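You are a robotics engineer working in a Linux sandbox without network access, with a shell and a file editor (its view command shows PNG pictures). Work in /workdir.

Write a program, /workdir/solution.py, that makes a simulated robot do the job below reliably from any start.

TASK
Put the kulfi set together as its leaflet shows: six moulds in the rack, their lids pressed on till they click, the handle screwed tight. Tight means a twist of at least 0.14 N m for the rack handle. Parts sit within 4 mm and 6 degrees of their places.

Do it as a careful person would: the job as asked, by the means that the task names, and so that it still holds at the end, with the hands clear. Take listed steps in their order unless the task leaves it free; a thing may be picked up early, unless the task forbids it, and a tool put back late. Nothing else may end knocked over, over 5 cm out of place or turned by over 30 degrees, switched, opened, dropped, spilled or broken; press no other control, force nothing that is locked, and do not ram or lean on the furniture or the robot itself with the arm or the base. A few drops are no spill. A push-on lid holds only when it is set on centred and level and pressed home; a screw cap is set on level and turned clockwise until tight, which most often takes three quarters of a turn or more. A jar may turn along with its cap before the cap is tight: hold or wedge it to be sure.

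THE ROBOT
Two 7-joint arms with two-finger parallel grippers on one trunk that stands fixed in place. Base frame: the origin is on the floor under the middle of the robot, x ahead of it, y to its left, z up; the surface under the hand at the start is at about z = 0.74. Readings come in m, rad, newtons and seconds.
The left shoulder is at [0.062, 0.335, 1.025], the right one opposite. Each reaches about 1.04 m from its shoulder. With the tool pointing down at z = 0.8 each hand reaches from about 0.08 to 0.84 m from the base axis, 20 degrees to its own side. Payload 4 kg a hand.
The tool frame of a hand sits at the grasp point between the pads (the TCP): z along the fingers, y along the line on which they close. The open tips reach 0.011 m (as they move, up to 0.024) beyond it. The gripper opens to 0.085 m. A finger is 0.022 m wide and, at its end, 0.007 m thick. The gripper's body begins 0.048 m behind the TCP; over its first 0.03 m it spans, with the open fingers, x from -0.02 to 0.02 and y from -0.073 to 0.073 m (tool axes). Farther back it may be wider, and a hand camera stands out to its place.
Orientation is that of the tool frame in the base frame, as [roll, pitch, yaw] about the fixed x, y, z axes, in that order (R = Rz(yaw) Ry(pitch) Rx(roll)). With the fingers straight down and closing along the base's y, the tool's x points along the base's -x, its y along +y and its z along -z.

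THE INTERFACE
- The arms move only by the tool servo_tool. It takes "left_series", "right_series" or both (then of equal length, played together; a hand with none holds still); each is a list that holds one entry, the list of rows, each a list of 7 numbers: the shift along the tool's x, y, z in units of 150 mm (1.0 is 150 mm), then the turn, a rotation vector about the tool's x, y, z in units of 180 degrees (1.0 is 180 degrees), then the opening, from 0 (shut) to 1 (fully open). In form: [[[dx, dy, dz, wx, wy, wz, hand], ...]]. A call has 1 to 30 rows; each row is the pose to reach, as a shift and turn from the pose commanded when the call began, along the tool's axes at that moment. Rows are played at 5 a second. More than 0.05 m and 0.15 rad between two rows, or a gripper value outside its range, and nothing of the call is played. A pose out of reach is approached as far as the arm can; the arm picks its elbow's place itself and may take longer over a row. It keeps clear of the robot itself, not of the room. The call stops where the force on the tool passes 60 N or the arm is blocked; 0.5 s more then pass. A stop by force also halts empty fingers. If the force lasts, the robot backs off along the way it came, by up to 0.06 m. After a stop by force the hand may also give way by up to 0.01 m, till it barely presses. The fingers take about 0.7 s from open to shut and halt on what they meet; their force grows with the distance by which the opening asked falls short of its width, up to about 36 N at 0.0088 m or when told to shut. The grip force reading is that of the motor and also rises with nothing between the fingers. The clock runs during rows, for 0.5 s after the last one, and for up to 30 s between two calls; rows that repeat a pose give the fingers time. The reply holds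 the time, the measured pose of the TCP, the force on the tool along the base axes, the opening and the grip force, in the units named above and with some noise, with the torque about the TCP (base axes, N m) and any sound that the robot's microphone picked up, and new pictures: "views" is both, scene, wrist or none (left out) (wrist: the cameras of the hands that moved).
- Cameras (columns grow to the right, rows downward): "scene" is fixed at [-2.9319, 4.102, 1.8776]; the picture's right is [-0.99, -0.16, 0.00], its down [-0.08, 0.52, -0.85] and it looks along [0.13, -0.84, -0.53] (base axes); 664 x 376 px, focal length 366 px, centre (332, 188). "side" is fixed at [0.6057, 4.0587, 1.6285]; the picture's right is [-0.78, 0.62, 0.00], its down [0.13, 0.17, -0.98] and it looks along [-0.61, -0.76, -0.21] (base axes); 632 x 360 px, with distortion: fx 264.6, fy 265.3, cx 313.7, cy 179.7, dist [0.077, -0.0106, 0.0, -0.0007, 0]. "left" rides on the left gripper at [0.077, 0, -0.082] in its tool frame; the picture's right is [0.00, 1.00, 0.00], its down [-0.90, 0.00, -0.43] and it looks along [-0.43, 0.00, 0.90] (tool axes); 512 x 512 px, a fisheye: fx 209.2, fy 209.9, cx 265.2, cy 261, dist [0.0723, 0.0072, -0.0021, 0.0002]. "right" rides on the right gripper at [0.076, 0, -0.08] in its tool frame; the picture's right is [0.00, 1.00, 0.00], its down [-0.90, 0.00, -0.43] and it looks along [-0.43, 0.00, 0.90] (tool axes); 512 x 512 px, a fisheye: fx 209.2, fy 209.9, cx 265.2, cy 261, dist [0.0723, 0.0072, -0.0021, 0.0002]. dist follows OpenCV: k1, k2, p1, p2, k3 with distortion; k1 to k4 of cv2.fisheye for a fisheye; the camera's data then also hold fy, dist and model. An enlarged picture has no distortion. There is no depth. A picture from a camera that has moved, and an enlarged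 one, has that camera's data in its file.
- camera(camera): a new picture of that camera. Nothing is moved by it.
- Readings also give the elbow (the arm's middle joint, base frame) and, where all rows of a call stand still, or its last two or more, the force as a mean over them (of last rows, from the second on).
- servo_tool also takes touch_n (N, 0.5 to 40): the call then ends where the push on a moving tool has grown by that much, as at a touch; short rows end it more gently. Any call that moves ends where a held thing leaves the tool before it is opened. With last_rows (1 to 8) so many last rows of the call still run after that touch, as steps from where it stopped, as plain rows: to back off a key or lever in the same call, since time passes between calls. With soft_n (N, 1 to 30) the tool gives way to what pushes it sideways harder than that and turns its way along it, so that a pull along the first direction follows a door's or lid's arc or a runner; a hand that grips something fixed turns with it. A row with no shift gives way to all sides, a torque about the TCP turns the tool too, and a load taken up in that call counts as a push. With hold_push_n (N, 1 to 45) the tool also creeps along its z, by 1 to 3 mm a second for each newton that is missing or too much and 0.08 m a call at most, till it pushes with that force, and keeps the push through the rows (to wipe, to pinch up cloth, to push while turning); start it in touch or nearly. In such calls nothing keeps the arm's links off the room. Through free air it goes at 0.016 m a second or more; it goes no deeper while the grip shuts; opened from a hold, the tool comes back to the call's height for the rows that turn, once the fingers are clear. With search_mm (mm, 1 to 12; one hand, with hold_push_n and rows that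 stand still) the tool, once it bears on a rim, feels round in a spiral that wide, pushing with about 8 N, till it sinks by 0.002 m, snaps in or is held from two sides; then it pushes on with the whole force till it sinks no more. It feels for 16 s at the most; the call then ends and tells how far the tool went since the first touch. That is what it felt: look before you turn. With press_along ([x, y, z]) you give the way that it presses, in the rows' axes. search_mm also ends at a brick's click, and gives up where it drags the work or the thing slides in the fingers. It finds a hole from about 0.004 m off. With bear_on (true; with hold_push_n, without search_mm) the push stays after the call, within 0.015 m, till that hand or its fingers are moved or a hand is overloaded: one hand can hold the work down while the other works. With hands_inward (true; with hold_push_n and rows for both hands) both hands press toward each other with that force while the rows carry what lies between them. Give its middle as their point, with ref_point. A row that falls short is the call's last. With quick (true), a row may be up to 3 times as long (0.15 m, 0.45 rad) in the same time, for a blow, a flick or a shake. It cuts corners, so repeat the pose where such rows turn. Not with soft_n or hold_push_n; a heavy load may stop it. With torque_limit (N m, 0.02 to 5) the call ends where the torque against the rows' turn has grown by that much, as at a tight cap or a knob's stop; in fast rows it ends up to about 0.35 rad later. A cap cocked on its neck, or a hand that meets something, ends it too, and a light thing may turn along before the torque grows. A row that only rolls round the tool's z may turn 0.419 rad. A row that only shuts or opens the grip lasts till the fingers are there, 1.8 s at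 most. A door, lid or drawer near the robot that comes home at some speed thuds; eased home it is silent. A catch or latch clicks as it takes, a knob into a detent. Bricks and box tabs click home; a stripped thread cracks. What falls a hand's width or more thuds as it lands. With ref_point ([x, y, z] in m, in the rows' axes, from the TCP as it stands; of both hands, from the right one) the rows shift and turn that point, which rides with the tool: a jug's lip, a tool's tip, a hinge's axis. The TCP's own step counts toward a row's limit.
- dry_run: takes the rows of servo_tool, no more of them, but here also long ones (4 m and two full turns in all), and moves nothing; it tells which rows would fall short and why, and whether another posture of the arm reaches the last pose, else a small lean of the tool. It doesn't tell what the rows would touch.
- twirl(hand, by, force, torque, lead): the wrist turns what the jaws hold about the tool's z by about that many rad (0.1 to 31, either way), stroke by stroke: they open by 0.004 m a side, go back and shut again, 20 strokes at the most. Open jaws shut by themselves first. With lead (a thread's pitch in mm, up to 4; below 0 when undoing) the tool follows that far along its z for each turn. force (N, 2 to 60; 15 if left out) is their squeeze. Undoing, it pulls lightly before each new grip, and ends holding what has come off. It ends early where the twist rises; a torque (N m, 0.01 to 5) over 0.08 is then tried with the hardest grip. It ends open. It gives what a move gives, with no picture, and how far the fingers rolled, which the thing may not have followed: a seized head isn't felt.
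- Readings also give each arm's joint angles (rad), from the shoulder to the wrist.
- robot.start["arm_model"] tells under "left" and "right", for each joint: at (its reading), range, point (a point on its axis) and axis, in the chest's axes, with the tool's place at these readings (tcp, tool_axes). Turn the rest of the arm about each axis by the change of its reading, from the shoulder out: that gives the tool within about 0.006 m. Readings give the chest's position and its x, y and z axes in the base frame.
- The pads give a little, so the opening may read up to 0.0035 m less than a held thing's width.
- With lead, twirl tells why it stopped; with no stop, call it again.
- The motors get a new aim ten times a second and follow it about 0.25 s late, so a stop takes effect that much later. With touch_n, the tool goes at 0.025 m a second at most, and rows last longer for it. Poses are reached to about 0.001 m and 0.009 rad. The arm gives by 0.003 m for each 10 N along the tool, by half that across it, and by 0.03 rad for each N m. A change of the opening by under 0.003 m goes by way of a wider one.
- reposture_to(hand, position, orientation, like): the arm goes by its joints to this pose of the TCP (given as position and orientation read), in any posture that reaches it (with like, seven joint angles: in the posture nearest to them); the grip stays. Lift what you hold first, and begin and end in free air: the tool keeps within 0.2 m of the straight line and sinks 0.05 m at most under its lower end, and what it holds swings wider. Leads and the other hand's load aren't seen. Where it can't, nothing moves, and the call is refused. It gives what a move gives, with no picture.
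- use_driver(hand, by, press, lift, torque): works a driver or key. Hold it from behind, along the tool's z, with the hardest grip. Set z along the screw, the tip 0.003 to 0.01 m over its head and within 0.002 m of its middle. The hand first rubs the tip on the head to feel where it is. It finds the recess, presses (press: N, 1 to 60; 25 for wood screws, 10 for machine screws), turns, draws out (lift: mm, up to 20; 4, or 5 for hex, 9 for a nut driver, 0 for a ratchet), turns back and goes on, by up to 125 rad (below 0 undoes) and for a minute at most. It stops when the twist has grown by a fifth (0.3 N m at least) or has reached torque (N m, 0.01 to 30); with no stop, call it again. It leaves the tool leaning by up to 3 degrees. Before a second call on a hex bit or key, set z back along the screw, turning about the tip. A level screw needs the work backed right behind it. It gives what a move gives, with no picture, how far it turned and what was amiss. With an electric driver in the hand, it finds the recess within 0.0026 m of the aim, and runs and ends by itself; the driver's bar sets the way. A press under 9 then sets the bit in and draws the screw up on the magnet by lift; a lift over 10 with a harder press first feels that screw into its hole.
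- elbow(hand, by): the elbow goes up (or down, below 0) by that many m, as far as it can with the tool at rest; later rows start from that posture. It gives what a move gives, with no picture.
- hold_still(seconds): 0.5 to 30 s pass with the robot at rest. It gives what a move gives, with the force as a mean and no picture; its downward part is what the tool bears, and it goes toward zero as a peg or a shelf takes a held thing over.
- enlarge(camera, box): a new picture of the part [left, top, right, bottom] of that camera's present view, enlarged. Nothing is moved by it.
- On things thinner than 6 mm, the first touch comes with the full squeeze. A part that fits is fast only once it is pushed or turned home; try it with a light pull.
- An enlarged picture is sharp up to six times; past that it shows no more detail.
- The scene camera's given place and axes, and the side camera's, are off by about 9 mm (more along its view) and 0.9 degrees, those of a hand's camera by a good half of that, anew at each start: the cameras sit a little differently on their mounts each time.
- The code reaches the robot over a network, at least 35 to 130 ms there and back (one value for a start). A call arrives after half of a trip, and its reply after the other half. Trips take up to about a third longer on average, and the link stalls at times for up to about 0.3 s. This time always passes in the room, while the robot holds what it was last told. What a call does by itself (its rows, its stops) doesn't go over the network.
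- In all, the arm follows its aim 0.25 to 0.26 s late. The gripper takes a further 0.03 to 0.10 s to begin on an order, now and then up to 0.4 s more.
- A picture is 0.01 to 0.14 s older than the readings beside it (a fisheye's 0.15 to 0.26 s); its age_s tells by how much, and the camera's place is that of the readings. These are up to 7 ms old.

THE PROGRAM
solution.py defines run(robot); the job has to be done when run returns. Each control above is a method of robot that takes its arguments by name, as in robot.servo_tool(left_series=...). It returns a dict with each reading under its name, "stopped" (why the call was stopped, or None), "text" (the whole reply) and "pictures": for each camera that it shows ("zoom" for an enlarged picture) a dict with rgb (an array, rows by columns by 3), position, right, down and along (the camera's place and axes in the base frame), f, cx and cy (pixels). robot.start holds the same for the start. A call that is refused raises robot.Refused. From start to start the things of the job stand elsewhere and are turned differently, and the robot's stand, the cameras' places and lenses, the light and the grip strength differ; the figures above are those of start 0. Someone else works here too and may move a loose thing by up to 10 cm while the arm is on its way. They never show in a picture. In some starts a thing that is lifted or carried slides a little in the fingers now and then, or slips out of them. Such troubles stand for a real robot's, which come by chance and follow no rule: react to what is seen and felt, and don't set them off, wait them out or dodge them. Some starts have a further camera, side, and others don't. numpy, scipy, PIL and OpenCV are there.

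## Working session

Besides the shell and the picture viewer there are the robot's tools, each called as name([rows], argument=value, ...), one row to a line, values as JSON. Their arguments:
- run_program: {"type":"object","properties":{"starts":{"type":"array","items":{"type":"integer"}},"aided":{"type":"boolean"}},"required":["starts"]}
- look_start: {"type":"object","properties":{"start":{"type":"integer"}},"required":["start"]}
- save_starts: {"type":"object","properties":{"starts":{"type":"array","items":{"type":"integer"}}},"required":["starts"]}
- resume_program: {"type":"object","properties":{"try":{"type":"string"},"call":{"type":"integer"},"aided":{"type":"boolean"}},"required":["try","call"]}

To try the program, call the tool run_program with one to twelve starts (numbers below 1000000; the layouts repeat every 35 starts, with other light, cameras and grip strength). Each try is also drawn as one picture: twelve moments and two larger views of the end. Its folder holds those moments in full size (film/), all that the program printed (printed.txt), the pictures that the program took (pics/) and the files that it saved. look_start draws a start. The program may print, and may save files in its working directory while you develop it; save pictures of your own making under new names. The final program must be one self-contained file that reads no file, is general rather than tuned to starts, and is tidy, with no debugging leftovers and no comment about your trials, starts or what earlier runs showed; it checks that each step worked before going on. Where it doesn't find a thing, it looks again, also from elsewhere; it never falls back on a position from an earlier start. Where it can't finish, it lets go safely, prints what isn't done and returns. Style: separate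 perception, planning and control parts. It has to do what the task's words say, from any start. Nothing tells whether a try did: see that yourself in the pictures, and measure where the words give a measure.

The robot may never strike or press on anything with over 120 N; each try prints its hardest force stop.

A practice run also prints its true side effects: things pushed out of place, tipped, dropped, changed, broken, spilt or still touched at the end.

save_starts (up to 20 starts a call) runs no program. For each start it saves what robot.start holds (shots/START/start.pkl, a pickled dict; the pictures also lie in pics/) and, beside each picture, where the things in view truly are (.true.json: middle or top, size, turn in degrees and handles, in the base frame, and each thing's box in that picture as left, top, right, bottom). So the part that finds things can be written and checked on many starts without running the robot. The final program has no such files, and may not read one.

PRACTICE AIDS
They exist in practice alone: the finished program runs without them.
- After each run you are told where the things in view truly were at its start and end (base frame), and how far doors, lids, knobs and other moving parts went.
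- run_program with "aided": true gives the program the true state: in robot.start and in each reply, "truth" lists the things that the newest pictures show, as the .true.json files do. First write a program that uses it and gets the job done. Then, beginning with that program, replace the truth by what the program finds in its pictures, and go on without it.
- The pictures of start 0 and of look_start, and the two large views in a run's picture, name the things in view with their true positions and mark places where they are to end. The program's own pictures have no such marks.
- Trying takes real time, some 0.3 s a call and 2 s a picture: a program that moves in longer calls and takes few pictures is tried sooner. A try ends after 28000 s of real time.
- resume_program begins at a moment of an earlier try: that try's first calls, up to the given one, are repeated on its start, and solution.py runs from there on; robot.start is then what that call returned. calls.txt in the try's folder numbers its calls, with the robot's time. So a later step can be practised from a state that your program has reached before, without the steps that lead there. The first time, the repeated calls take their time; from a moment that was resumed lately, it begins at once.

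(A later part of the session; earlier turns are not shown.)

View /workdir/dev/a1.png

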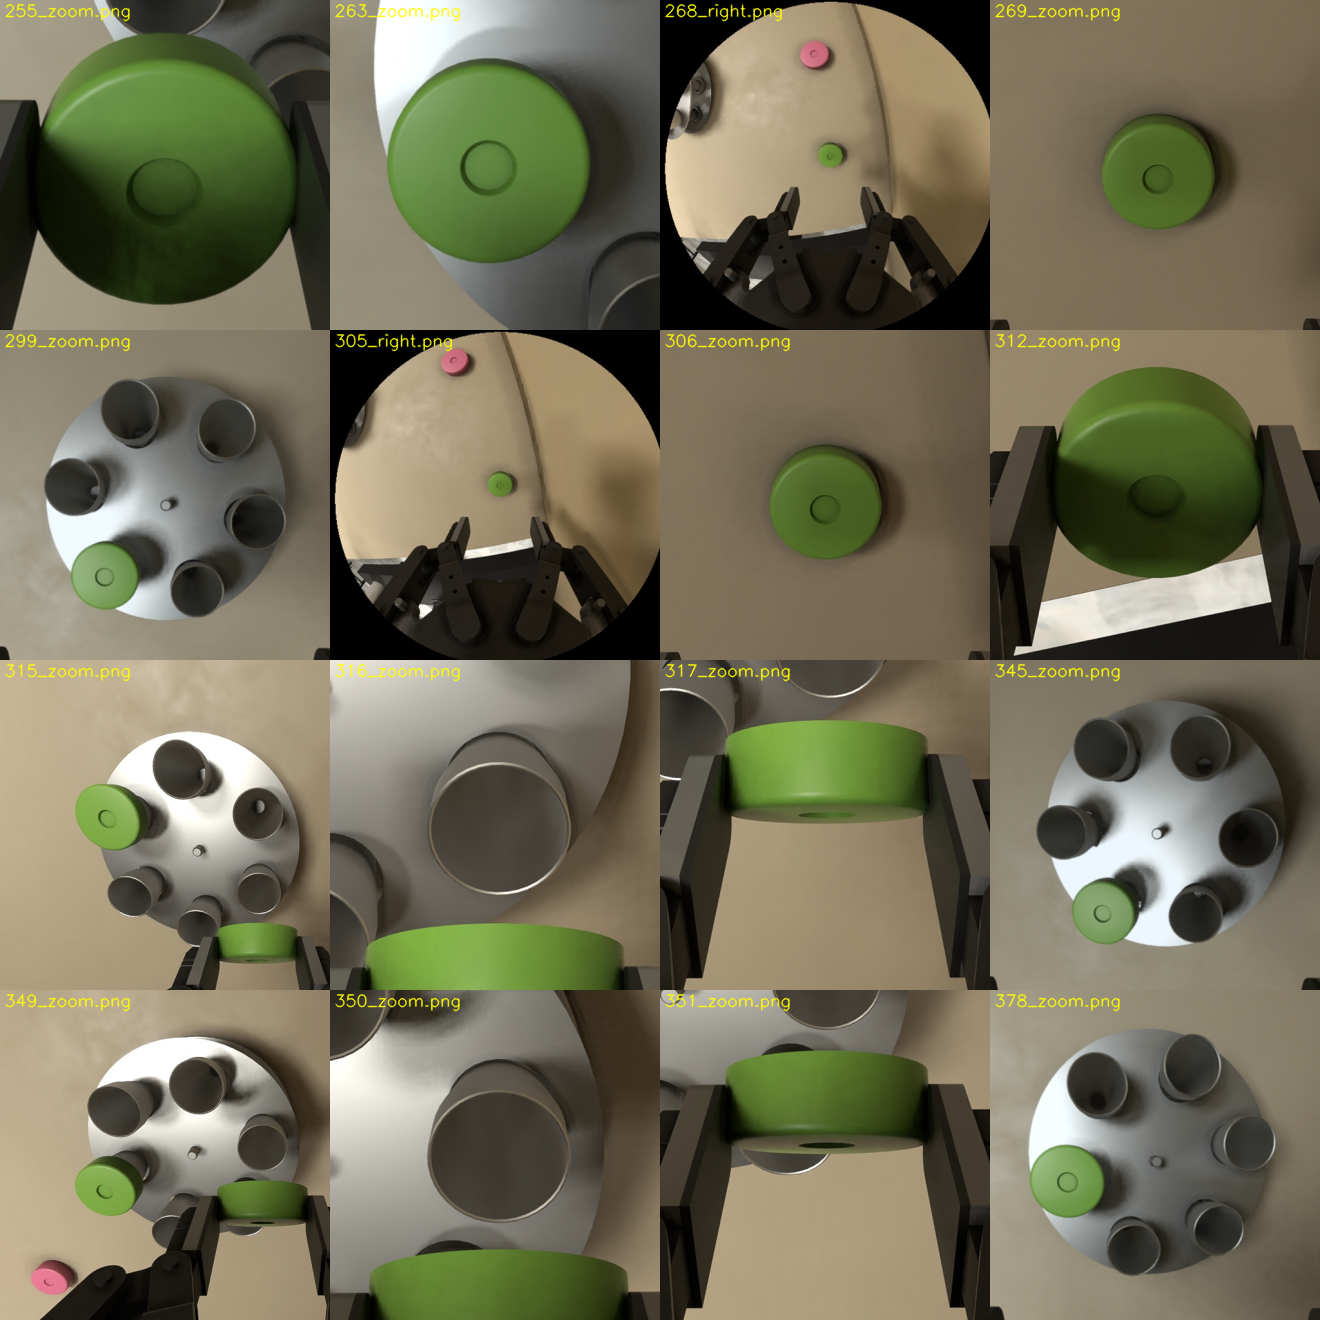

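View /workdir/dev/a2.png

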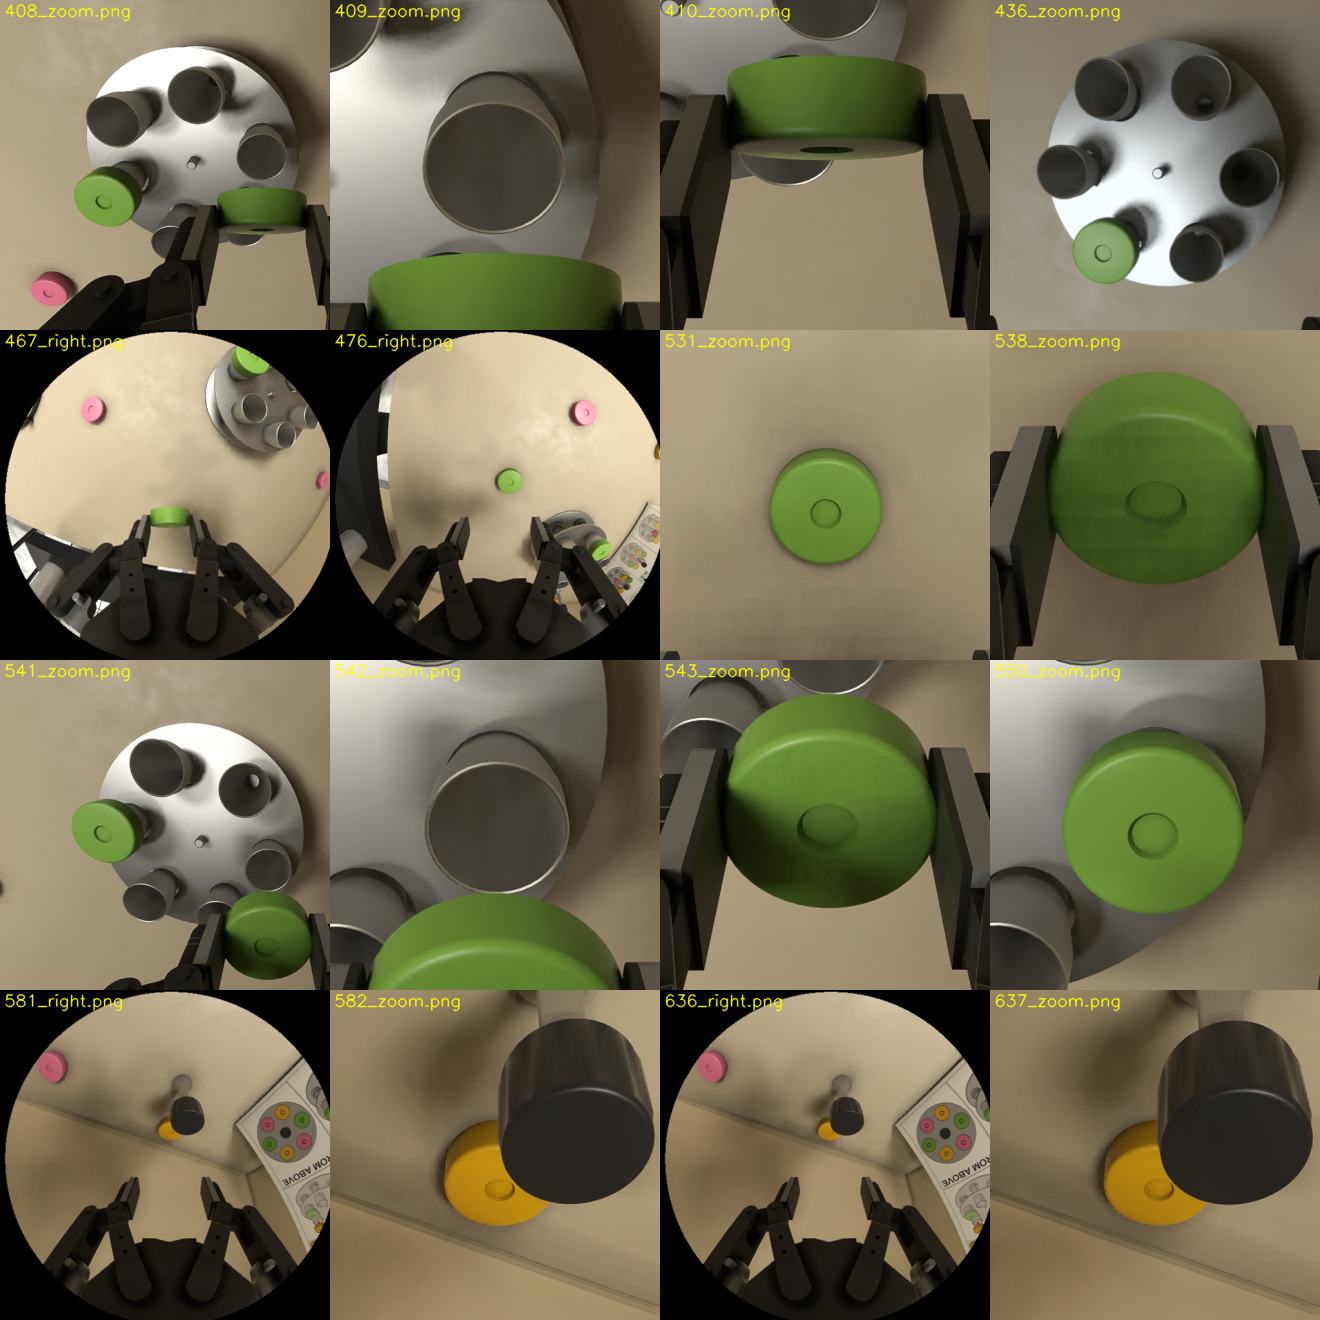

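```bash
cd /workdir && cat src/25_find.py
```

```text
def calibrate(views, rack):
    """The camera's mount that makes all these views of the bare rack agree, and the poorest view's support."""
    def rack_at(x):
        return standing("rack", *x[:3])

    def misses(x):
        pose = rack_at(x).pose
        rows = [np.sqrt(weights) * ((view.remount(x[3:]).project(pose.place(local)) - edges) * normals).sum(1)
                for view, (local, edges, normals, weights) in zip(views, matches)]
        return np.concatenate([*rows, x[3:] / np.repeat([0.005, 0.01], 3)])

    x = np.r_[rack.pose.p[:2], heading_of(rack.pose.R[:, 0]), np.zeros(6)]
    racks = [fit([view.remount(x[3:])], [rack], [0.02, 0.02, 0, 0, 0, 0.08])[0] for view in views]
    racks = [fit([view], seen, [0.003, 0.003, 0.012, 0.02, 0.02, 0.03])[0][0] for view, seen in zip(views, racks)]
    for _ in range(3):
        matches = []
        for view, seen in zip(views, racks):
            points, ahead = outline(view, [seen])
            if len(points) < 50:
                return x[3:], rack, 0.0
            search = EdgeSearch(view, points, ahead, 3)
            offsets, weights = search.nearest(1.2)
            matches.append((seen.pose.inverse().place(points), search.pixels + offsets[:, None] * search.normals,
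                            search.normals, weights))
        x = least_squares(misses, x, x_scale=1e-3, loss="soft_l1", f_scale=0.5).x
        misses(x)
        racks = [rack_at(x)] * len(views)
    return x[3:], rack_at(x), min(match[3].mean() for match in matches)


# ---------------------------------------------------------------- the table seen from above

CELL = 0.002
GRID = np.stack(np.meshgrid(np.arange(0.16, 1.08, CELL), np.arange(-0.72, 0.50, CELL), indexing="ij"), -1)


class TopView:
    """Views laid flat at some height and blended; the steeper a view looks down on a cell, the more it counts.

    For each cell it holds the tone, the edge as edges_in gives it, and the sum of the views' weights.
    """

    def __init__(self, views, height):
        points, sums = np.dstack([GRID, np.full(GRID.shape[:2], TABLE + height)]), 0
        for view in views:
            shown = cv2.erode(view.shows(points[::4, ::4], 0.005).astype(np.uint8), None)
            shown = cv2.resize(shown, GRID.shape[1::-1], interpolation=cv2.INTER_NEAREST)
            weight, tone = np.float32(shown * unit(view.eye - points)[..., 2] ** 6), view.tone(points)
            sums += weight[..., None] * np.dstack([tone, edges_in(tone), np.ones_like(weight)])
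        self.weight = sums[..., 5]
        self.tone, self.edges = np.split(sums[..., :5] / (sums[..., 5:] + 0.005), [3], axis=2)


def edges_in(image):
    """The directions of an image's edges as unit vectors of the doubled angle, shorter where an edge is faint."""
    down, right = (cv2.Sobel(image, -1, *order) / 8 for order in ((0, 1), (1, 0)))
    doubled = np.dstack([(down ** 2 - right ** 2).sum(2), 2 * (down * right).sum(2)])
    return doubled / ((down ** 2 + right ** 2).sum(2, keepdims=True) + 0.03 ** 2)


def peaks(score, floor, count, apart):
    """The cells of the highest peaks of a map."""
    high = (score == ndimage.maximum_filter(score, int(apart / CELL))) & (score > floor)
    return [tuple(cell) for cell in np.argwhere(high)[np.argsort(-score[high])[:count]]]


def plan_of(part):
    """A part's edges as they are seen from far above: points and directions."""
    rings = []
    for piece in part.pieces(36):
        corners = cv2.convexHull(piece[:, :2].astype(np.float32), returnPoints=False)[:, 0]
        rings.append(strung(piece[corners] * [1, 1, 0], 0.001))
    return tuple(np.vstack(column) for column in zip(*rings))


def at_cells(layer, points):
    """A map's values under these points."""
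    cells = np.rint((points[..., :2] - GRID[0, 0]) / CELL).astype(int).clip(0, np.array(GRID.shape[:2]) - 1)
    return layer[cells[..., 0], cells[..., 1]]


def match_plan(edges, plan, step, span):
    """For each cell, how well the plan matches the edges there at the best of some headings, and that heading."""
    best, best_heading = np.zeros((2, *GRID.shape[:2]))
    x, y, columns, rows = cv2.boundingRect(edges.any(2).astype(np.uint8))
    window = np.s_[y:y + rows + 1, x:x + columns + 1]
    for heading in np.radians(np.arange(-span / 2, span / 2, step)):
        points, ahead = (column @ turn(heading * UP).T for column in plan)
        cells = np.rint(points[:, :2] / CELL).astype(int)
        half = np.abs(cells).max(0) + 2
        stencil = np.zeros((*(2 * half + 1), 2), np.float32)
        doubled = np.stack([ahead[:, 1] ** 2 - ahead[:, 0] ** 2, -2 * ahead[:, 0] * ahead[:, 1]], 1)
        np.add.at(stencil, tuple((cells + half).T), doubled / len(points))
        stencil = cv2.GaussianBlur(stencil, (0, 0), 0.6)
        score = sum(cv2.filter2D(edges[window][..., k], -1, stencil[..., k], borderType=cv2.BORDER_CONSTANT)
                    for k in (0, 1))
        best_heading[window][score > best[window]] = heading
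        best[window] = np.maximum(best[window], score)
    return best, best_heading


def match_circle(top, radius):
    return match_plan(top.edges, circle(standing("rack", 0, 0), np.zeros(3), radius, 0.001)[:2], 1, 1)[0]


def steepest(views, point, count=2):
    """The views that look down on the point most steeply, among those that show it."""
    shown = [view for view in views if view.shows(point[None], 0.004)[0]]
    return sorted(shown, key=lambda view: -unit(view.eye - point)[2])[:count]


def find_wall(views):
    """The y of the dark seam where the table meets the wall on the right, or None."""
    top = TopView(views, 0)
    seam = ndimage.gaussian_filter(top.tone[..., 0], (3, 1.5), order=(0, 2))
    seam += 0.2 * ndimage.gaussian_filter(top.tone[..., 2], (3, 3), order=(0, 1))
    seam[ndimage.minimum_filter(top.weight, 9) < 0.02] = 0
    rows = (GRID[:, 0, 0] > 0.3) & (GRID[:, 0, 0] < 0.75)
    score = np.median(ndimage.maximum_filter1d(seam[rows], 3, axis=1), axis=0) * (GRID[0, :, 1] < -0.35)
    return GRID[0, score.argmax(), 1] if score.max() > 0.002 else None


def find_leaflet(views):
    """The leaflet's pose, from the straight edge of its foot with bare table before it and paper behind, or None."""
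    top = TopView(views, 0.003)
    along = np.arange(-LEAFLET_WIDTH / 2, LEAFLET_WIDTH / 2, 0.001)[:, None] * NORTH
    score, heading = match_plan(top.edges, (along, np.tile(NORTH, (len(along), 1))), 1, 20)
    paper = ndimage.uniform_filter(top.tone[..., 2].clip(0, 0.15), (7, int(LEAFLET_WIDTH / CELL)))
    score *= (np.roll(paper, -7, 0) - np.roll(paper, 9, 0)).clip(0)
    score *= (np.abs(GRID[..., 0] - 0.8) < 0.2) & (GRID[..., 1] < 0.2)
    cells = peaks(score, 0.01, 1, 0.05)
    return Pose(np.array([*GRID[cells[0]], TABLE]), turn(heading[cells[0]] * UP)) if cells else None


def on_leaflet(leaflet, points):
    """Which of these points lie where the leaflet stands or where it hides the table."""
    if leaflet is None:
        return np.zeros(points.shape[:-1], bool)
    x, y, _ = np.moveaxis(leaflet.inverse().place(points), -1, 0)
    return (x > -0.008) & (np.abs(y) < LEAFLET_WIDTH / 2 + 0.01 + 0.15 * x)


# ---------------------------------------------------------------- finding the parts

WHITE = (-0.09, 0.2)    # the redness and blueness of white against the table
LID_HUES = {"green": (-0.45, 0.12), "yellow": (0.15, 0.2), "pink": (1.38, 0.1)}    # each with its least strength
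SET = {"mould": 6, "green lid": 2, "yellow lid": 2, "pink lid": 2, "handle": 1}
# The share of a part's outline that must lie on edges: where it is expected, to be worth a close look, to be certain.
SEEN, LIKELY, SURE = 0.38, 0.45, 0.55


def likeness(tone, colour):
    """How clearly a tone has a lid's hue, which glare leaves as it is; less than 0 where it doesn't."""
    (hue, least), (red, blue) = LID_HUES[colour], tone[1:] - WHITE
    return red * np.sin(hue) - blue * np.cos(hue) - 3 * abs(red * np.cos(hue) + blue * np.sin(hue)) - least


def tones_in(views, part):
    """For each view that shows the part, the low, middle and high tones inside its outline."""
    points = part.pieces(16)[0]
    points = points.mean(0) + 0.55 * (points - points.mean(0))
    tones = [view.tone(points[None])[0][view.shows(points)] for view in views]
    return [np.percentile(inside, [20, 50, 80], axis=0) for inside in tones if len(inside) >= 8]


def colour_of(views, part):
    """The lid colour that shows best inside the part's outline in any of the views, or ""."""
    return max([(0, "")] + [(likeness(tone, colour), colour) for _, tone, _ in tones_in(views, part)
                            for colour in COLOURS])[1]


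def looks_like(views, part):
    """Whether the tones inside a part's outline fit its kind: even and of no other colour, or grey to black."""
    for low, tone, high in tones_in(views, part)[:1]:
        if part.kind == "lid":
            even = high[0] - low[0] < (0.5 if part.pose.axis[2] > 0.9 else 1.5)
            return even and colour_of(views, part) in ("", part.colour)
        return abs(tone[1]) < 0.2 and tone[2] > (0.04 if part.kind == "handle" and tone[0] > -1.3 else -0.12)
    return False


def shows_hollow(view, lid):
    """Whether a flat lid has its open side up. Its wall then makes edges inside the rim; its top has but a dimple."""
    face = lid.middle + LID_HEIGHT / 2 * np.sign(lid.pose.axis[2]) * lid.pose.axis
    spokes = face + (level(SPINS) @ lid.pose.R.T)[:, None] * np.arange(0.002, 0.018, 0.001)[:, None]
    tones = view.tone(spokes)[..., 0]
    return np.median(np.ptp(tones[:, 9:], axis=1) - np.ptp(tones[:, :7], axis=1)) > 0.06


def refit(views, part, reach, covers=()):
    """The part as it rests within that reach of where it was, and its support; 0 if it looks wrong on the table."""
    if abs(part.pose.axis[2]) > 0.9:
        (part,), support = fit(views, [part], [reach, reach, 0, 0, 0, 0], covers=covers)
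        if part.kind == "lid" and support and shows_hollow(views[0], part) != (part.pose.axis[2] < 0):
            part = upturned(part)
    else:
        axes = axes_from(UP, part.pose.axis)
        (part,), support = fit(views, [part], [2 * reach, reach, 0, 0, 0, 30 * reach], axes, covers=covers)
    return part, support * (part.middle[2] > TABLE + PLATE_HEIGHT or looks_like(views, part))


def seek_nearby(view, part, covers):
    """The part as a close view shows it near where it was, and its support.

    A highlight or a shadow can pass for an edge, so after a middling fit it is sought from all sides.
    """
    first = refit([view], part, 0.008, covers)
    if first[1] > SURE + 0.05:
        return first
    axes = turn(heading_of(part.pose.axis) * UP)
    fits = [refit([view], part.moved(Pose(axes @ [along, aside, 0])), 0.006, covers)
            for along, aside in product((-0.009, 0.009), (-0.014, -0.005, 0.005, 0.014))]
    return max([first, *(entry for entry in fits if entry[1] > LIKELY)], key=lambda entry: entry[1])


def refit_load(view):
    """The view's load as the fingers really hold it. It counts as slid only where that fits clearly better."""
    tool, pivot, best, bar = view.tool, view.tool.place(0.013 * UP), view.load, 0
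    load, view = view.load.moved(tool), View(view.picture, view.mount, tool, view.width, view.table)
    for shift, swing, least in ((0.003, 0.04, SEEN), (0.008, 0.15, 0.6), (0.012, 0.5, 0.68)):
        (part,), _ = fit([view], [load], [shift, 0.0015, shift, 0.02, swing, 0.02], tool.R, pivot)
        (part,), support = fit([view], [part], [0.001, 0.001, 0.001, 0.01, 0.02, 0.01], tool.R, pivot)
        if support > max(least, bar):
            print("   load", round(support, 2), ((part.middle - load.middle) @ tool.R * 1000).round(1), np.degrees((part.pose.axis - load.pose.axis) @ tool.R).round(1))  # dev
            best, bar = part.moved(tool.inverse()), support + 0.06
        if bar > 0.9:
            break
    return best


def refit_rack(views, rack, reach):
    """The rack within that reach of where it was, and its support. What it holds may lean, so the plate decides."""
    (plate, *held), rough = fit(views, rack.parts(), [reach, reach, 0, 0, 0, 10 * reach], pivot=rack.plate.pose.p)
    (plate,), fine = fit(views, [plate], [0.0015, 0.0015, 0, 0, 0, 0.01], covers=held)
    return replace(rack, plate=plate), max(rough, fine)


def refit_seat(view, rack, kind, hole=None):
    """That part in its place on the rack, where it may lean a little about its foot, and its support."""
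    if kind == "handle":
        part, others = rack.handle or rack.seat(kind), replace(rack, turned=None)
        play = [0.001, 0.001, 0.002, 0.04, 0.04, 0]
    else:
        part, others = rack.seat(kind, hole), rack.filled(hole, "")
        play = [0.0005, 0.0005, 0.0005, 0.025, 0.025, 0]
    foot = (rack.seat("mould", hole) if kind == "lid" else part).pose.p
    (part,), support = fit([view], [part], play, pivot=foot, covers=others.parts())
    return part, support


def read_rack(view, rack):
    """The rack with what the view clearly shows in its holes and on its stud; else with what was there before."""
    for hole in range(6):
        supports = {kind: refit_seat(view, rack, kind, hole)[1] for kind in ("mould", "lid")}
        print("   hole", hole, *np.round(list(supports.values()), 2), repr(rack.holes[hole]), end=";")  # dev
        if max(supports.values()) > SURE:
            rack = rack.filled(hole, max(supports, key=supports.get))
    support = refit_seat(view, rack, "handle")[1]
    print("   handle", round(support, 2), rack.handle is not None)  # dev
    return replace(rack, turned=(rack.turned or 0.0) if support > (SEEN if rack.handle else SURE) else None)


def lids_astray(view, rack):
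    """The holes whose lids the view doesn't show in their places."""
    fits = {hole: refit_seat(view, rack, "lid", hole) for hole in range(6)}
    print("   lids", [(round(float(np.linalg.norm(lid.middle - rack.seat("lid", hole).middle)) * 1000, 1), round(float(s), 2)) for hole, (lid, s) in fits.items()])  # dev
    return {hole for hole, (lid, support) in fits.items()
            if support < SEEN or np.linalg.norm(lid.middle - rack.seat("lid", hole).middle) > 0.0035}


def first_moved(view, scene, spot):
    """A thing of the set near the spot that the view doesn't show where it was, or None."""
    for part in scene.loose:
        covers = [other for other in scene.parts() if other is not part]
        if np.linalg.norm(part.middle - spot) > 0.2 or not view.shows(part.pieces(12)[0]).mean() > 0.8:
            continue
        if share_in_sight(view, part, covers) > 0.8:
            support = fit([view], [part], [0.004, 0.004, 0, 0, 0, 0], covers=covers)[1]
            print("      near", part.name, round(support, 2)) if support < 0.55 else 0  # dev
            if support < 0.3:
                return part
    plate = scene.rack.plate
    if np.linalg.norm(plate.pose.p - spot) < 0.28 and view.shows(plate.pieces(24)[0]).mean() > 0.5:
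        support = refit_rack([view], scene.rack, 0.003)[1]
        print("      near rack", round(support, 2)) if support < 0.55 else 0  # dev
        if support < 0.3:
            return plate
    return None


def find_rack(views, former):
    """The rack that was formerly so, as the view shows it that shows it best, or None."""
    rings = {"": (PLATE_HEIGHT, HOLE_RADIUS), "mould": (MOULD_SEAT + MOULD_LENGTH, MOULD_RADIUS),
             "lid": (LID_SEAT + LID_HEIGHT, LID_RADIUS)}
    found = []
    for view in views:
        rim = match_circle(TopView([view], PLATE_HEIGHT), PLATE_RADIUS)
        cells = peaks(rim, 0.15, 2, 0.05)
        maps = {content: ndimage.maximum_filter(match_circle(TopView([view], rings[content][0]), rings[content][1]), 3)
                for content in set(former.holes) if cells}
        for cell, spin in product(cells, np.radians(np.arange(-30, 30, 1.5))):
            draft = standing("rack", *GRID[cell], heading_of(former.plate.pose.R[:, 0]) + spin)
            scores = [at_cells(maps[content], draft.pose.place(hole_offset(hole)))
                      for hole, content in enumerate(former.holes)]
            found.append((rim[cell] * np.mean(scores), view, draft))
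    quality, view, draft = max(found, key=lambda entry: entry[0], default=(0, None, None))
    drafts = [([view], replace(former, plate=draft), SEEN if quality > 0.15 else SURE)] if draft else []
    drafts += [([view], former, SURE) for view in steepest(views, former.plate.along(LID_SEAT))]
    fits = [(*refit_rack(seen, draft, 0.004), least) for seen, draft, least in drafts]
    print("   rack quality", round(quality, 2), [round(f[1], 2) for f in fits])  # dev
    return max((entry for entry in fits if entry[1] > entry[2]), key=lambda entry: entry[1], default=[None])[0]


def work_area(scene):
    """The cells where loose parts may be."""
    points = np.dstack([GRID, np.full(GRID.shape[:2], TABLE)])
    return ((GRID[..., 0] > 0.19) & (GRID[..., 1] > scene.wall) & (GRID[..., 1] < 0.43)
            & ~on_leaflet(scene.leaflet, points)
            & (np.linalg.norm(points - scene.rack.plate.pose.p, axis=2) > PLATE_RADIUS))


def drafts_by_plan(top, area, shape, span, floor, count):
    """Likely places of a shape, which is a part that rests at the origin."""
    score, heading = match_plan(top.edges, plan_of(shape), min(10, span), span)
    return [shape.moved(Pose(np.array([*GRID[cell], 0]), turn(heading[cell] * UP)))
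            for cell in peaks(score * area, floor, count, 0.014)]


def foreign(tone):
    """Where a tone isn't that of the table, in light or in shade."""
    return (np.abs(tone[..., 1]) > 0.12) | (tone[..., 2] > 0.08) | (tone[..., 2] < -0.25)


def stands_alone(top, part):
    """Whether there is bare table round most of the part."""
    points, _ = plan_of(part)
    ring = points + 0.014 * unit(points - points.mean(0))
    return np.mean(~foreign(at_cells(top.tone, ring)) & (at_cells(top.weight, ring) > 0.02)) > 0.5


def missing(scene, loads):
    """How many parts of each name are neither in the scene nor in a hand."""
    names = [part.name for part in [*scene.parts(), *loads]]
    return {name: count - names.count(name) for name, count in SET.items() if count > names.count(name)}


def find_on_table(views, scene, wanted):
    """Parts of these names that may lie or stand on the table, each with its support."""
    low, high, area = TopView(views, 0.013), TopView(views, HANDLE_LENGTH - 0.004), work_area(scene)
    searches = [(low, standing("lid", 0, 0), 1, 0.2, 16), (low, lying("lid", 0, 0, 0), 180, 0.3, 10),
                (high, standing("handle", 0, 0), 1, 0.1, 30), (low, lying("handle", 0, 0, 0), 360, 0.3, 10),
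                (low, lying("mould", 0, 0, 0), 360, 0.22, 24), (low, upturned(standing("mould", 0, 0)), 1, 0.2, 24)]
    drafts = [draft for top, shape, *limits in searches if any(shape.kind in name for name in wanted)
              for draft in drafts_by_plan(top, area, shape, *limits)]
    found = []
    for draft in scene.loose + drafts:
        seen = steepest(views, draft.middle, 3)
        draft = replace(draft, colour=colour_of(seen, draft) if draft.kind == "lid" else "")
        if draft.name in wanted and stands_alone(low, draft) and looks_like(seen, draft):
            found.append(refit(seen[:2], draft, 0.006, scene.rack.parts()))
    return found


def stray_edges(view, known):
    """The edges in a view that the known parts don't account for, thinned to lines."""
    ridges = cv2.Canny(np.uint8(64 * np.log((view.image + 8) / 8)), 2.5, 2.5, L2gradient=True)
    for pixel in view.project(outline(view, known, spacing=0.001)[0]):
        cv2.circle(ridges, np.rint(pixel).astype(int).tolist(), 3, 0, -1)
    return edges_in(np.log(view.image + 8)) * (ridges[..., None] > 0)


def sketch(kind):
    """A few points on the sides and rims of a part that is seen from its y, about its middle.

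    Returns them with the edge's direction at each and the way that its rim faces: 1 up, -1 down, 0 on a side.
    """
    rows = []
    for piece in SHAPES[kind]:
        heights, radii = np.transpose(piece)
        for height, side in product(np.arange(heights[0] + 0.005, heights[-1], 0.01), (-1, 1)):
            rows.append([side * np.interp(height, heights, radii), 0, height, *UP, 0])
        for (height, radius), facing in ((piece[0], -1), (piece[-1], 1)):
            for x, y, _ in level(np.arange(0.3, 2 * np.pi, 0.01 / radius)) if radius > 0.01 else []:
                rows.append([radius * x, radius * y, height, -y, x, 0, facing])
    rows = np.array(rows)
    return rows[:, :3] - Part(kind, Pose(np.zeros(3))).middle, rows[:, 3:6], rows[:, 6]


def rate_poses(view, edges, kind, poses):
    """For poses that come as rows (middle, axis): the length of outline that lies on edges, and its whole length."""
    points, ahead, facing = sketch(kind)
    middles, axes = poses[:, None, :3], poses[:, None, 3:]
    across = unit(np.cross(middles - view.eye, axes))
    frames = np.hstack([across, np.cross(across, axes), axes])
    pixels = view.project(middles + points @ frames)
    right, down = np.moveaxis(view.project(middles + (points + 0.001 * ahead) @ frames) - pixels, 2, 0)
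    shown = (facing * ((view.eye - middles) * axes).sum(2) >= 0) | (points[:, 1] > 0)
    lengths, under = np.hypot(right, down) + 1e-6, view.sample(pixels, edges)
    votes = (under[..., 0] * (right ** 2 - down ** 2) - under[..., 1] * 2 * right * down) / lengths
    return np.stack([(votes * shown).sum(1), (lengths * shown).sum(1)], 1)


def drafts_by_chance(views, known, centre, kind):
    """Likely poses of a part that lies near the centre in any way; the best of many random ones are bred in rounds."""
    random, edges = np.random.default_rng(0), [stray_edges(view, known) for view in views]
    middles = centre + random.uniform(-1, 1, (150000, 3)) * [0.12, 0.12, 0.05]
    poses = np.hstack([middles, random.normal(size=middles.shape)])
    for blur, count in ((0.005, 3000), (0.004, 2000), (0.003, 1000), (0.002, 500), (0.0015, 300), (0.001, 200)):
        poses[:, 3:], sums = unit(poses[:, 3:]), 0
        for view, sharp in zip(views, edges):
            pixels = blur * view.picture["f"] / np.linalg.norm(view.eye - centre)
            blurred = cv2.GaussianBlur(sharp, (0, 0), pixels) * np.float32(2.5 * pixels)
            blurred /= np.linalg.norm(blurred, axis=2, keepdims=True).clip(1)
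            sums += np.vstack([rate_poses(view, blurred, kind, some) for some in np.array_split(poses, 40)])
        poses = poses[np.argsort(-sums[:, 0] / (sums[:, 1] + 6 * len(views)))]
        cells = np.floor(poses / blur / np.repeat([3, 100], 3))
        best = poses[np.sort(np.unique(cells, axis=0, return_index=True)[1])[:count]]
        poses = np.vstack([best, *(best + blur * random.normal(size=(29, *best.shape)) * [0.7, 0.7, 1.5, 30, 30, 30])])
    apart = np.triu(cdist(*[best * np.repeat([1, 0.025], 3)] * 2) < 0.012, 1).sum(0) == 0
    return [sloping(kind, pose[:3], heading_of(pose[3:]), np.arcsin(pose[5])) for pose in best[apart][:6]]


def find_on_rack(views, scene, wanted):
    """Parts of these names that may have fallen onto the rack or against it, each with its support."""
    def refitted(part, reach):
        axes = axes_from(part.pose.axis, UP + 0.1 * EAST)
        (part,), support = fit(views, [part], [reach] * 3 + [30 * reach] * 2 + [0], axes, covers=scene.parts())
        return part, support

    found = []
    for kind in sorted({name.split()[-1] for name in wanted}):
        for draft in drafts_by_chance(views, scene.parts(), scene.rack.plate.along(0.08), kind):
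            part, support = refitted(refitted(draft, 0.004)[0], 0.0015)
            part = replace(part, colour=colour_of(views, part) if kind == "lid" else "")
            print("      on rack", part.name, (part.middle - scene.rack.plate.pose.p).round(3), part.pose.axis.round(2), round(support, 2), round(share_in_sight(views[0], part, scene.parts()), 2)) if support > 0.45 else 0  # dev
            if (part.name in wanted and share_in_sight(views[0], part, scene.parts()) > 0.4
                    and not any(coincide(part, other) for other in scene.parts())):
                found.append((part, support))
    return found


def likeliest(found, scene, wanted):
    """Of parts that come with their support, as many as are wanted of each name; and those of them that are certain."""
    def likelihood(part, support):
        among_clutter = part.middle[1] > 0.24 or part.middle[0] > 0.88
        return support - 0.1 * among_clutter - 0.15 * sum(coincide(part, other) for other in scene.doubted)

    chosen, certain = [], []
    for part, support in sorted(found, key=lambda pair: -likelihood(*pair)):
        print("     ", part.name, part.middle.round(3), round(support, 2)) if support > .3 and globals().get("VERB") else 0  # dev
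        spare = wanted[part.name] - sum(other.name == part.name for other in chosen)
        if support > LIKELY and spare and not any(overlap(part, other) for other in chosen):
            chosen.append(part)
            certain += [part] * int(likelihood(part, support) > SURE)
    return chosen, certain


def find_clutter(views, scene):
    """Places (x, y, top) of all else that stands near the parts; it is taken to be as high as the pan support."""
    points = np.dstack([GRID, np.full(GRID.shape[:2], TABLE + 0.005)])[::5, ::5]
    weights, odd = np.zeros((2, len(views), *points.shape[:2]))
    for k, view in enumerate(views):
        top = TopView([view], 0.005)
        tone = cv2.medianBlur(np.ascontiguousarray(top.tone), 3)
        weights[k], odd[k] = top.weight[::5, ::5], cv2.dilate(foreign(tone).astype(np.uint8), None)[::5, ::5]
        for piece in [piece for part in scene.parts() for piece in part.pieces(16)]:
            footed = np.vstack([piece, piece * [1, 1, 0] + TABLE * UP])
            weights[k, hidden_by(view, hull_of(view, footed), points, 0.01)] = 0
    there = ((weights * odd).sum(0) > 0.6 * weights.sum(0) + 0.01) & (points[..., 1] > scene.wall + 0.02)
    there &= (points[..., 0] > SURELY_TABLE) & ~on_leaflet(scene.leaflet, points)
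    there &= np.min([np.linalg.norm(points - part.middle, axis=2) for part in scene.parts()], 0) < 0.2
    rays = np.array([view.eye for view in views])[weights.argmax(0)[there]] - points[there]
    return np.vstack([points[there] + rays / rays[:, 2:] * rise for rise in (0.015, 0.055)])
```

```bash
cd /workdir && cat src/20_view.py; cat dev/lib.py
```

```text
# ======================================================================================
# Perception
# ======================================================================================

class View:
    """A picture of a hand's camera. The mount is that camera's error: a shift and a turn in its own axes."""

    def __init__(self, picture, mount, tool, width, table=None, load=None):
        self.picture, self.tool, self.width, self.load = picture, tool, width, load
        self.image = cv2.GaussianBlur(picture["rgb"].astype(np.float32), (0, 0), 0.7)
        self.remount(mount)
        self.table = self.table_colour() if table is None else table

    def remount(self, mount):
        stated = Pose(np.array(self.picture["position"]),
                      np.stack([self.picture[k] for k in ("right", "down", "along")], 1))
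        self.camera = stated @ Pose(mount[:3], turn(mount[3:]))
        self.eye, self.mount = self.camera.p, mount
        return self

    def project(self, points):
        return project(self.picture, (points - self.eye) @ self.camera.R)

    def sample(self, pixels, image=None):
        pixels = pixels.astype(np.float32)
        return cv2.remap(self.image if image is None else image, pixels[..., 0], pixels[..., 1],
                         cv2.INTER_LINEAR, borderMode=cv2.BORDER_REPLICATE)

    def table_colour(self):
        """The logarithm of the table's colour round the camera's foot."""
        points = np.stack(np.meshgrid(*[np.linspace(-0.3, 0.3, 40)] * 2, [0]), -1)[:, :, 0] + [*self.eye[:2], TABLE]
        use = self.shows(points) & (points[..., 0] > SURELY_TABLE) & (points[..., 1] > -0.46)
        if use.sum() < 20:
            return np.median(np.log(self.image + 4), (0, 1))
        return np.median(np.log(self.sample(self.project(points))[use] + 4), 0)

    def tone(self, points):
        """Brightness, redness and blueness against the table's, for a sheet of points."""
        red, green, blue = np.moveaxis(np.log(self.sample(self.project(points)) + 4) - self.table, 2, 0)
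        return np.dstack([(red + green + blue) / 3, red - green, blue - (red + green) / 2]).astype(np.float32)

    def shows(self, points, margin=0.001):
        """Which points lie inside the picture and not behind the gripper or its load."""
        pixels = self.project(points)
        rows, columns = self.image.shape[:2]
        seen = (pixels.min(-1) > 3) & (pixels[..., 0] < columns - 4) & (pixels[..., 1] < rows - 4)
        if "dist" in self.picture:
            seen &= np.linalg.norm(pixels - [self.picture["cx"], self.picture["cy"]], axis=-1) < 0.475 * columns
        to_tool = self.tool.inverse()
        seen &= past_fingers(to_tool.place(self.eye), to_tool.place(points), self.width, margin)
        for piece in self.load.moved(self.tool).pieces(12) if self.load else []:
            seen &= ~hidden_by(self, hull_of(self, piece), points, 0.006)
        return seen


def project(lens, points):
    """Pixels of points that are given in the camera's own axes."""
    if "dist" in lens:
        radius = np.maximum(np.hypot(points[..., 0], points[..., 1]), 1e-9)
        angle = np.arctan2(radius, points[..., 2])
        scale = angle * np.polyval([*lens["dist"][::-1], 1], angle ** 2) / radius
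    else:
        scale = 1 / np.maximum(points[..., 2], 1e-3)
    focal = [lens["f"], lens.get("fy", lens["f"])]
    return points[..., :2] * scale[..., None] * focal + [lens["cx"] - 0.5, lens["cy"] - 0.5]


# ---------------------------------------------------------------- outlines of the parts

def hull_of(view, points):
    """The corners of the outline of a convex set of points, in order."""
    toward = axes_from(points.mean(0) - view.eye, np.array([0.6, 0.7, 0.4]))
    local = (points - view.eye) @ toward
    flat = (local[:, :2] / np.maximum(local[:, 2:], 1e-3)).astype(np.float32)
    return points[cv2.convexHull(flat, returnPoints=False)[:, 0]]


def hidden_by(view, hull, points, slack):
    """Which points lie behind that outline, or less than the slack beside it."""
    rays, corners = points - view.eye, hull - view.eye
    walls = unit(np.cross(corners, np.roll(corners, -1, 0)))
    walls *= np.sign(walls @ corners.mean(0))[:, None]
    return (rays @ walls.T).min(-1) > -slack


def strung(corners, spacing, sight=UP):
    """Points along a closed polygon, evenly spaced as seen along a line of sight, and its direction at each."""
    sides = np.roll(corners, -1, 0) - corners
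    lengths = np.linalg.norm(np.cross(sides, sight), axis=1)
    ends = np.cumsum(lengths)
    at = np.arange(spacing / 2, ends[-1], spacing)
    k = np.searchsorted(ends, at)
    return corners[k] + sides[k] * (1 - (ends[k] - at) / lengths[k])[:, None], unit(sides[k])


def circle(part, offset, radius, spacing):
    count = int(2 * np.pi * radius / spacing)
    out = level(np.arange(count) * 2 * np.pi / count) @ part.pose.R.T
    return part.pose.place(offset) + radius * out, np.cross(part.pose.axis, out), out


def outline(view, parts, covers=(), spacing=0.002):
    """The edges of these parts that the view should show: points, and the edge's direction at each."""
    pieces = [(part, piece) for part in [*parts, *covers] for piece in part.pieces(96 if part.kind == "rack" else 48)]
    hulls = [hull_of(view, piece) for _, piece in pieces]
    found = []
    for k, (part, piece) in enumerate(pieces):
        if part not in parts:
            continue
        plate = part.kind == "rack" and np.ptp(piece[:, 0]) > PLATE_RADIUS
        edges = [strung(hulls[k], spacing * (2 if plate else 1), unit(piece.mean(0) - view.eye))]
        if part.kind == "mould" and (view.eye - part.along(MOULD_LENGTH)) @ part.pose.axis > 0.02:
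            points, ahead, _ = circle(part, MOULD_LENGTH * UP, MOULD_RADIUS - 0.0004, spacing)
            inner = hidden_by(view, hulls[k], points, -0.0012)
            edges.append((points[inner], ahead[inner]))
        if plate:
            for hole in range(6):
                points, ahead, out = circle(part, hole_offset(hole) + PLATE_HEIGHT * UP, HOLE_RADIUS, spacing)
                sharp = (unit(view.eye - points) * out).sum(1) > -0.1
                edges.append((points[sharp], ahead[sharp]))
        points, ahead = (np.vstack(column) for column in zip(*edges))
        seen = view.shows(points)
        for j, (other, other_piece) in enumerate(pieces):
            if j == k:
                continue
            behind = hidden_by(view, hulls[j], points, 0.0007)
            if other.kind == "rack":
                behind &= points[:, 2] < other_piece[:, 2].max() + 0.003
            elif part.kind == "rack" or (part.kind, other.kind) == ("mould", "lid"):
                behind &= points[:, 2] < other_piece[:, 2].max()
            elif other is not part:
                behind &= np.linalg.norm(other.middle - view.eye) < np.linalg.norm(part.middle - view.eye)
            seen &= ~behind
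        found.append((points[seen], ahead[seen]))
    return tuple(np.vstack(column) for column in zip(*found))


def share_in_sight(view, part, covers):
    """The share of a part's outline that these other parts don't hide."""
    return len(outline(view, [part], covers)[0]) / max(1, len(outline(view, [part])[0]))


# ---------------------------------------------------------------- fitting outlines to edges

class EdgeSearch:
    """The edges that a picture has across an outline, up to so many pixels to either side of it."""

    def __init__(self, view, points, ahead, reach):
        self.pixels = view.project(points)
        tangents = unit(view.project(points + 1e-4 * ahead) - self.pixels)
        self.normals = tangents[:, ::-1] * [1, -1]
        steps = np.arange(-np.ceil(reach) - 1.5, np.ceil(reach) + 1.6, 0.5)
        lines = self.pixels[:, None] + steps[:, None] * self.normals[:, None]
        strips = np.stack([view.sample(lines + s * tangents[:, None]) for s in (-1.5, 0, 1.5)])
        colours = strips.mean(0)
        across = np.linalg.norm(colours[:, 3:] - colours[:, :-3], axis=2) / 1.5
        lengthwise = np.linalg.norm(strips[2] - strips[0], axis=2)[:, 1:-2] / 3
        contrast = across / (0.02 * colours.mean(2)[:, 1:-2] + 1.5)
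        before, here, after = across[:, :-2], across[:, 1:-1], across[:, 2:]
        peak = (here >= before) & (here > after) & (here > 1.5 * lengthwise[:, 1:-1])
        self.steps = steps[2:-3] + 0.25
        self.offsets = self.steps + 0.25 * (before - after) / np.minimum(before - 2 * here + after, -1e-6)
        self.strength = peak * (contrast ** 2 / (contrast ** 2 + 1))[:, 1:-1]

    def votes(self, shifts, blur):
        """The support for each row of shifts, a shift being a number of pixels for each point."""
        near = np.zeros_like(self.strength)
        for step in np.arange(-int(4 * blur), int(4 * blur) + 1):
            near = np.maximum(near, np.roll(self.strength, step, 1) * np.exp(-0.5 * (step / 2 / blur) ** 2))
        index = np.rint((shifts - self.steps[0]) * 2).astype(int)
        inside = (index >= 0) & (index < len(self.steps))
        return (near[np.arange(len(near)), np.clip(index, 0, len(self.steps) - 1)] * inside).sum(1)

    def nearest(self, blur):
        """For each point the offset of its best edge, and a weight for it."""
        weights = self.strength * np.exp(-0.5 * (self.steps / blur) ** 2)
        rows, best = np.arange(len(weights)), weights.argmax(1)
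        return np.where(weights.max(1) > 0, self.offsets[rows, best], 0), weights[rows, best]


def fit(views, parts, play, axes=np.eye(3), pivot=None, covers=()):
    """Moves the parts, as one body, onto the edges in the views.

    The play tells how far they may be off: three shifts and three turns in the given axes, about the pivot.
    Returns the moved parts and the share of their outline that lies on edges.
    """
    play = np.asarray(play, float)
    free = np.flatnonzero(play)
    basis = (np.kron(np.eye(2), axes) * play)[:, free]
    pivot = parts[0].middle if pivot is None else pivot
    random = np.random.default_rng(0)
    total, support = np.zeros(len(free)), 0.0
    for span in (1, 0.6, 0.3, 0.12, 0, 0, 0):
        searches, slopes = [], []
        for view in views:
            points, ahead = outline(view, parts, covers)
            if len(points) < 12:
                continue
            moves = basis[:3].T[:, None] + np.cross(basis[3:].T[:, None], points - pivot)
            drift = (view.project(points + 1e-3 * moves) - view.project(points)) / 1e-3
            reach = min(60, 3 + span * np.linalg.norm(drift, axis=(0, 2)).max())
            searches.append(EdgeSearch(view, points, ahead, reach))
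            slopes.append((drift * searches[-1].normals).sum(2))
        if not searches:
            return parts, 0.0
        J = np.hstack(slopes)
        if span:
            tries = np.vstack([np.zeros(len(free)), random.uniform(-span, span, (3000, len(free)))])
            blur = max(0.8, span * np.abs(J).mean() * 0.06 * len(free))
            votes = sum(search.votes(tries @ slope, blur) for search, slope in zip(searches, slopes))
            step = tries[(votes / J.shape[1] - 0.01 * ((total + tries) ** 2).sum(1)).argmax()]
        else:
            offsets, weights = np.hstack([search.nearest(1.0) for search in searches])
            step = np.linalg.solve((J * weights) @ J.T + 4 * np.eye(len(free)), (J * weights) @ offsets - 4 * total)
            support = weights.mean()
        total += step
        move = basis @ step
        parts = [replace(part, pose=part.pose.turned(move[3:], pivot).shifted(move[:3])) for part in parts]
        pivot = pivot + move[:3]
    return parts, support


import glob,pickle,sys,json,time,os
import numpy as np
np.set_printoptions(precision=4,suppress=True,linewidth=170)
sys.path.insert(0,'/workdir/dev')
from sheet import sheet
for _f in sorted(glob.glob('/workdir/src/*.py')):
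    exec(compile(open(_f).read(),_f,'exec'))
def mkview(r,hand,mount=np.zeros(6),key=None):
    pics=r['pictures']; pic=pics[key] if key else pics.get('zoom') or pics[hand]
    return View(pic,np.asarray(mount),Pose(np.array(r[hand+'_position']),Rotation.from_euler('xyz',r[hand+'_orientation']).as_matrix()),r[hand+'_grip_width'])
def draw(v,P,col=(0,0,255),im=None,k=1,text=None):
    if im is None: im=cv2.resize(v.picture['rgb'][...,::-1],None,fx=k,fy=k,interpolation=cv2.INTER_CUBIC).copy()
    for u in (v.project(P)+.5)*k-.5:
        if np.all(np.abs(u)<5000): cv2.circle(im,(int(u[0]*16),int(u[1]*16)),12,col,-1,cv2.LINE_AA,4)
    if text: cv2.putText(im,text,(4,16),0,0.55,(0,255,255),1,cv2.LINE_AA)
    return im
def truth_of(s):
    T={}
    for f in glob.glob(f'/workdir/shots/{s}/pics/*.true.json'):
        for t in json.load(open(f))['things']: T[(t['name'],tuple(t['centre']))]=t
    return list(T.values())
def start_views(s):
    st=pickle.load(open(f'/workdir/shots/{s}/start.pkl','rb')); return [mkview(st,h) for h in HANDS]
def load_log(d):
    import glob
    d=d if os.path.isdir(d) else glob.glob(f'/workdir/runs/{d}')[0]
    L=pickle.load(open(d+'/log.pkl','rb'))
    L=[l[:3] for l in L]; last={}
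    for n,a,r in L:
        if isinstance(r,dict):
            for k,v in last.items(): r.setdefault(k,v)
            last={k:v for k,v in r.items() if k.startswith(('left_','right_'))}
    for n,a,r in L:
        if isinstance(r,dict):
            for p in (r.get('pictures') or {}).values(): p['rgb']=cv2.imdecode(np.frombuffer(p['rgb'],np.uint8),1)
    return L
def load_survey(d):
    V,M,w=pickle.load(open(glob.glob(f'/workdir/runs/{d}')[0]+'/survey.pkl','rb'))
    L=load_log(d); hands=[a['camera'] for n,a,r in L if n=='camera'][-len(V):]
    return [View(p,M[HANDS.index(h)],Pose(tp,tR),wd) for (p,tp,tR,wd),h in zip(V,hands)],w
def spies(L,name,has='',part=slice(None)):
    memo={}
    def back(x):
        if isinstance(x,tuple) and x and isinstance(x[0],str) and x[0]=='view':
            key=(x[1],x[2].tobytes())
            if key not in memo: memo[key]=back1(x)
            return memo[key]
        return back1(x)
    def back1(x):
        if isinstance(x,tuple) and x and isinstance(x[0],str):
            if x[0]=='view':
                n,a,r=L[x[1]]; pics=r['pictures']; pic=pics.get('zoom') or pics[a.get('camera') or min(HANDS,key=lambda h:np.linalg.norm(np.array(r[h+'_position'])-x[5]))]
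                v=View(pic,x[2],Pose(x[5],x[6]),x[7],x[3],back(x[4])); v.index=x[1]; return v
            if x[0]=='part': return Part(x[1],Pose(x[2],x[3]),x[4])
            if x[0]=='rack': return Rack(back(x[1]),x[2],0.0 if isinstance(x[3],tuple) else x[3])
            if x[0]=='scene': return Scene(x[1],x[2] and Pose(*x[2]),back(x[3]),back(x[4]),clutter=x[5])
        if isinstance(x,list): return [back(y) for y in x]
        return x
    return [(back(r[0]),back(r[1])) for r in [r for n,a,r in L if n=='spy' and a==name and has in str(r[1])][part]]
def mosaic(ims,cols=4,size=400,out='dev/a.png'):
    ims=[cv2.resize(i,(size,size),interpolation=cv2.INTER_AREA) for i in ims]
    ims+=[np.zeros_like(ims[0])]*(-len(ims)%cols)
    cv2.imwrite('/workdir/'+out,np.vstack([np.hstack(ims[i:i+cols]) for i in range(0,len(ims),cols)]))
```

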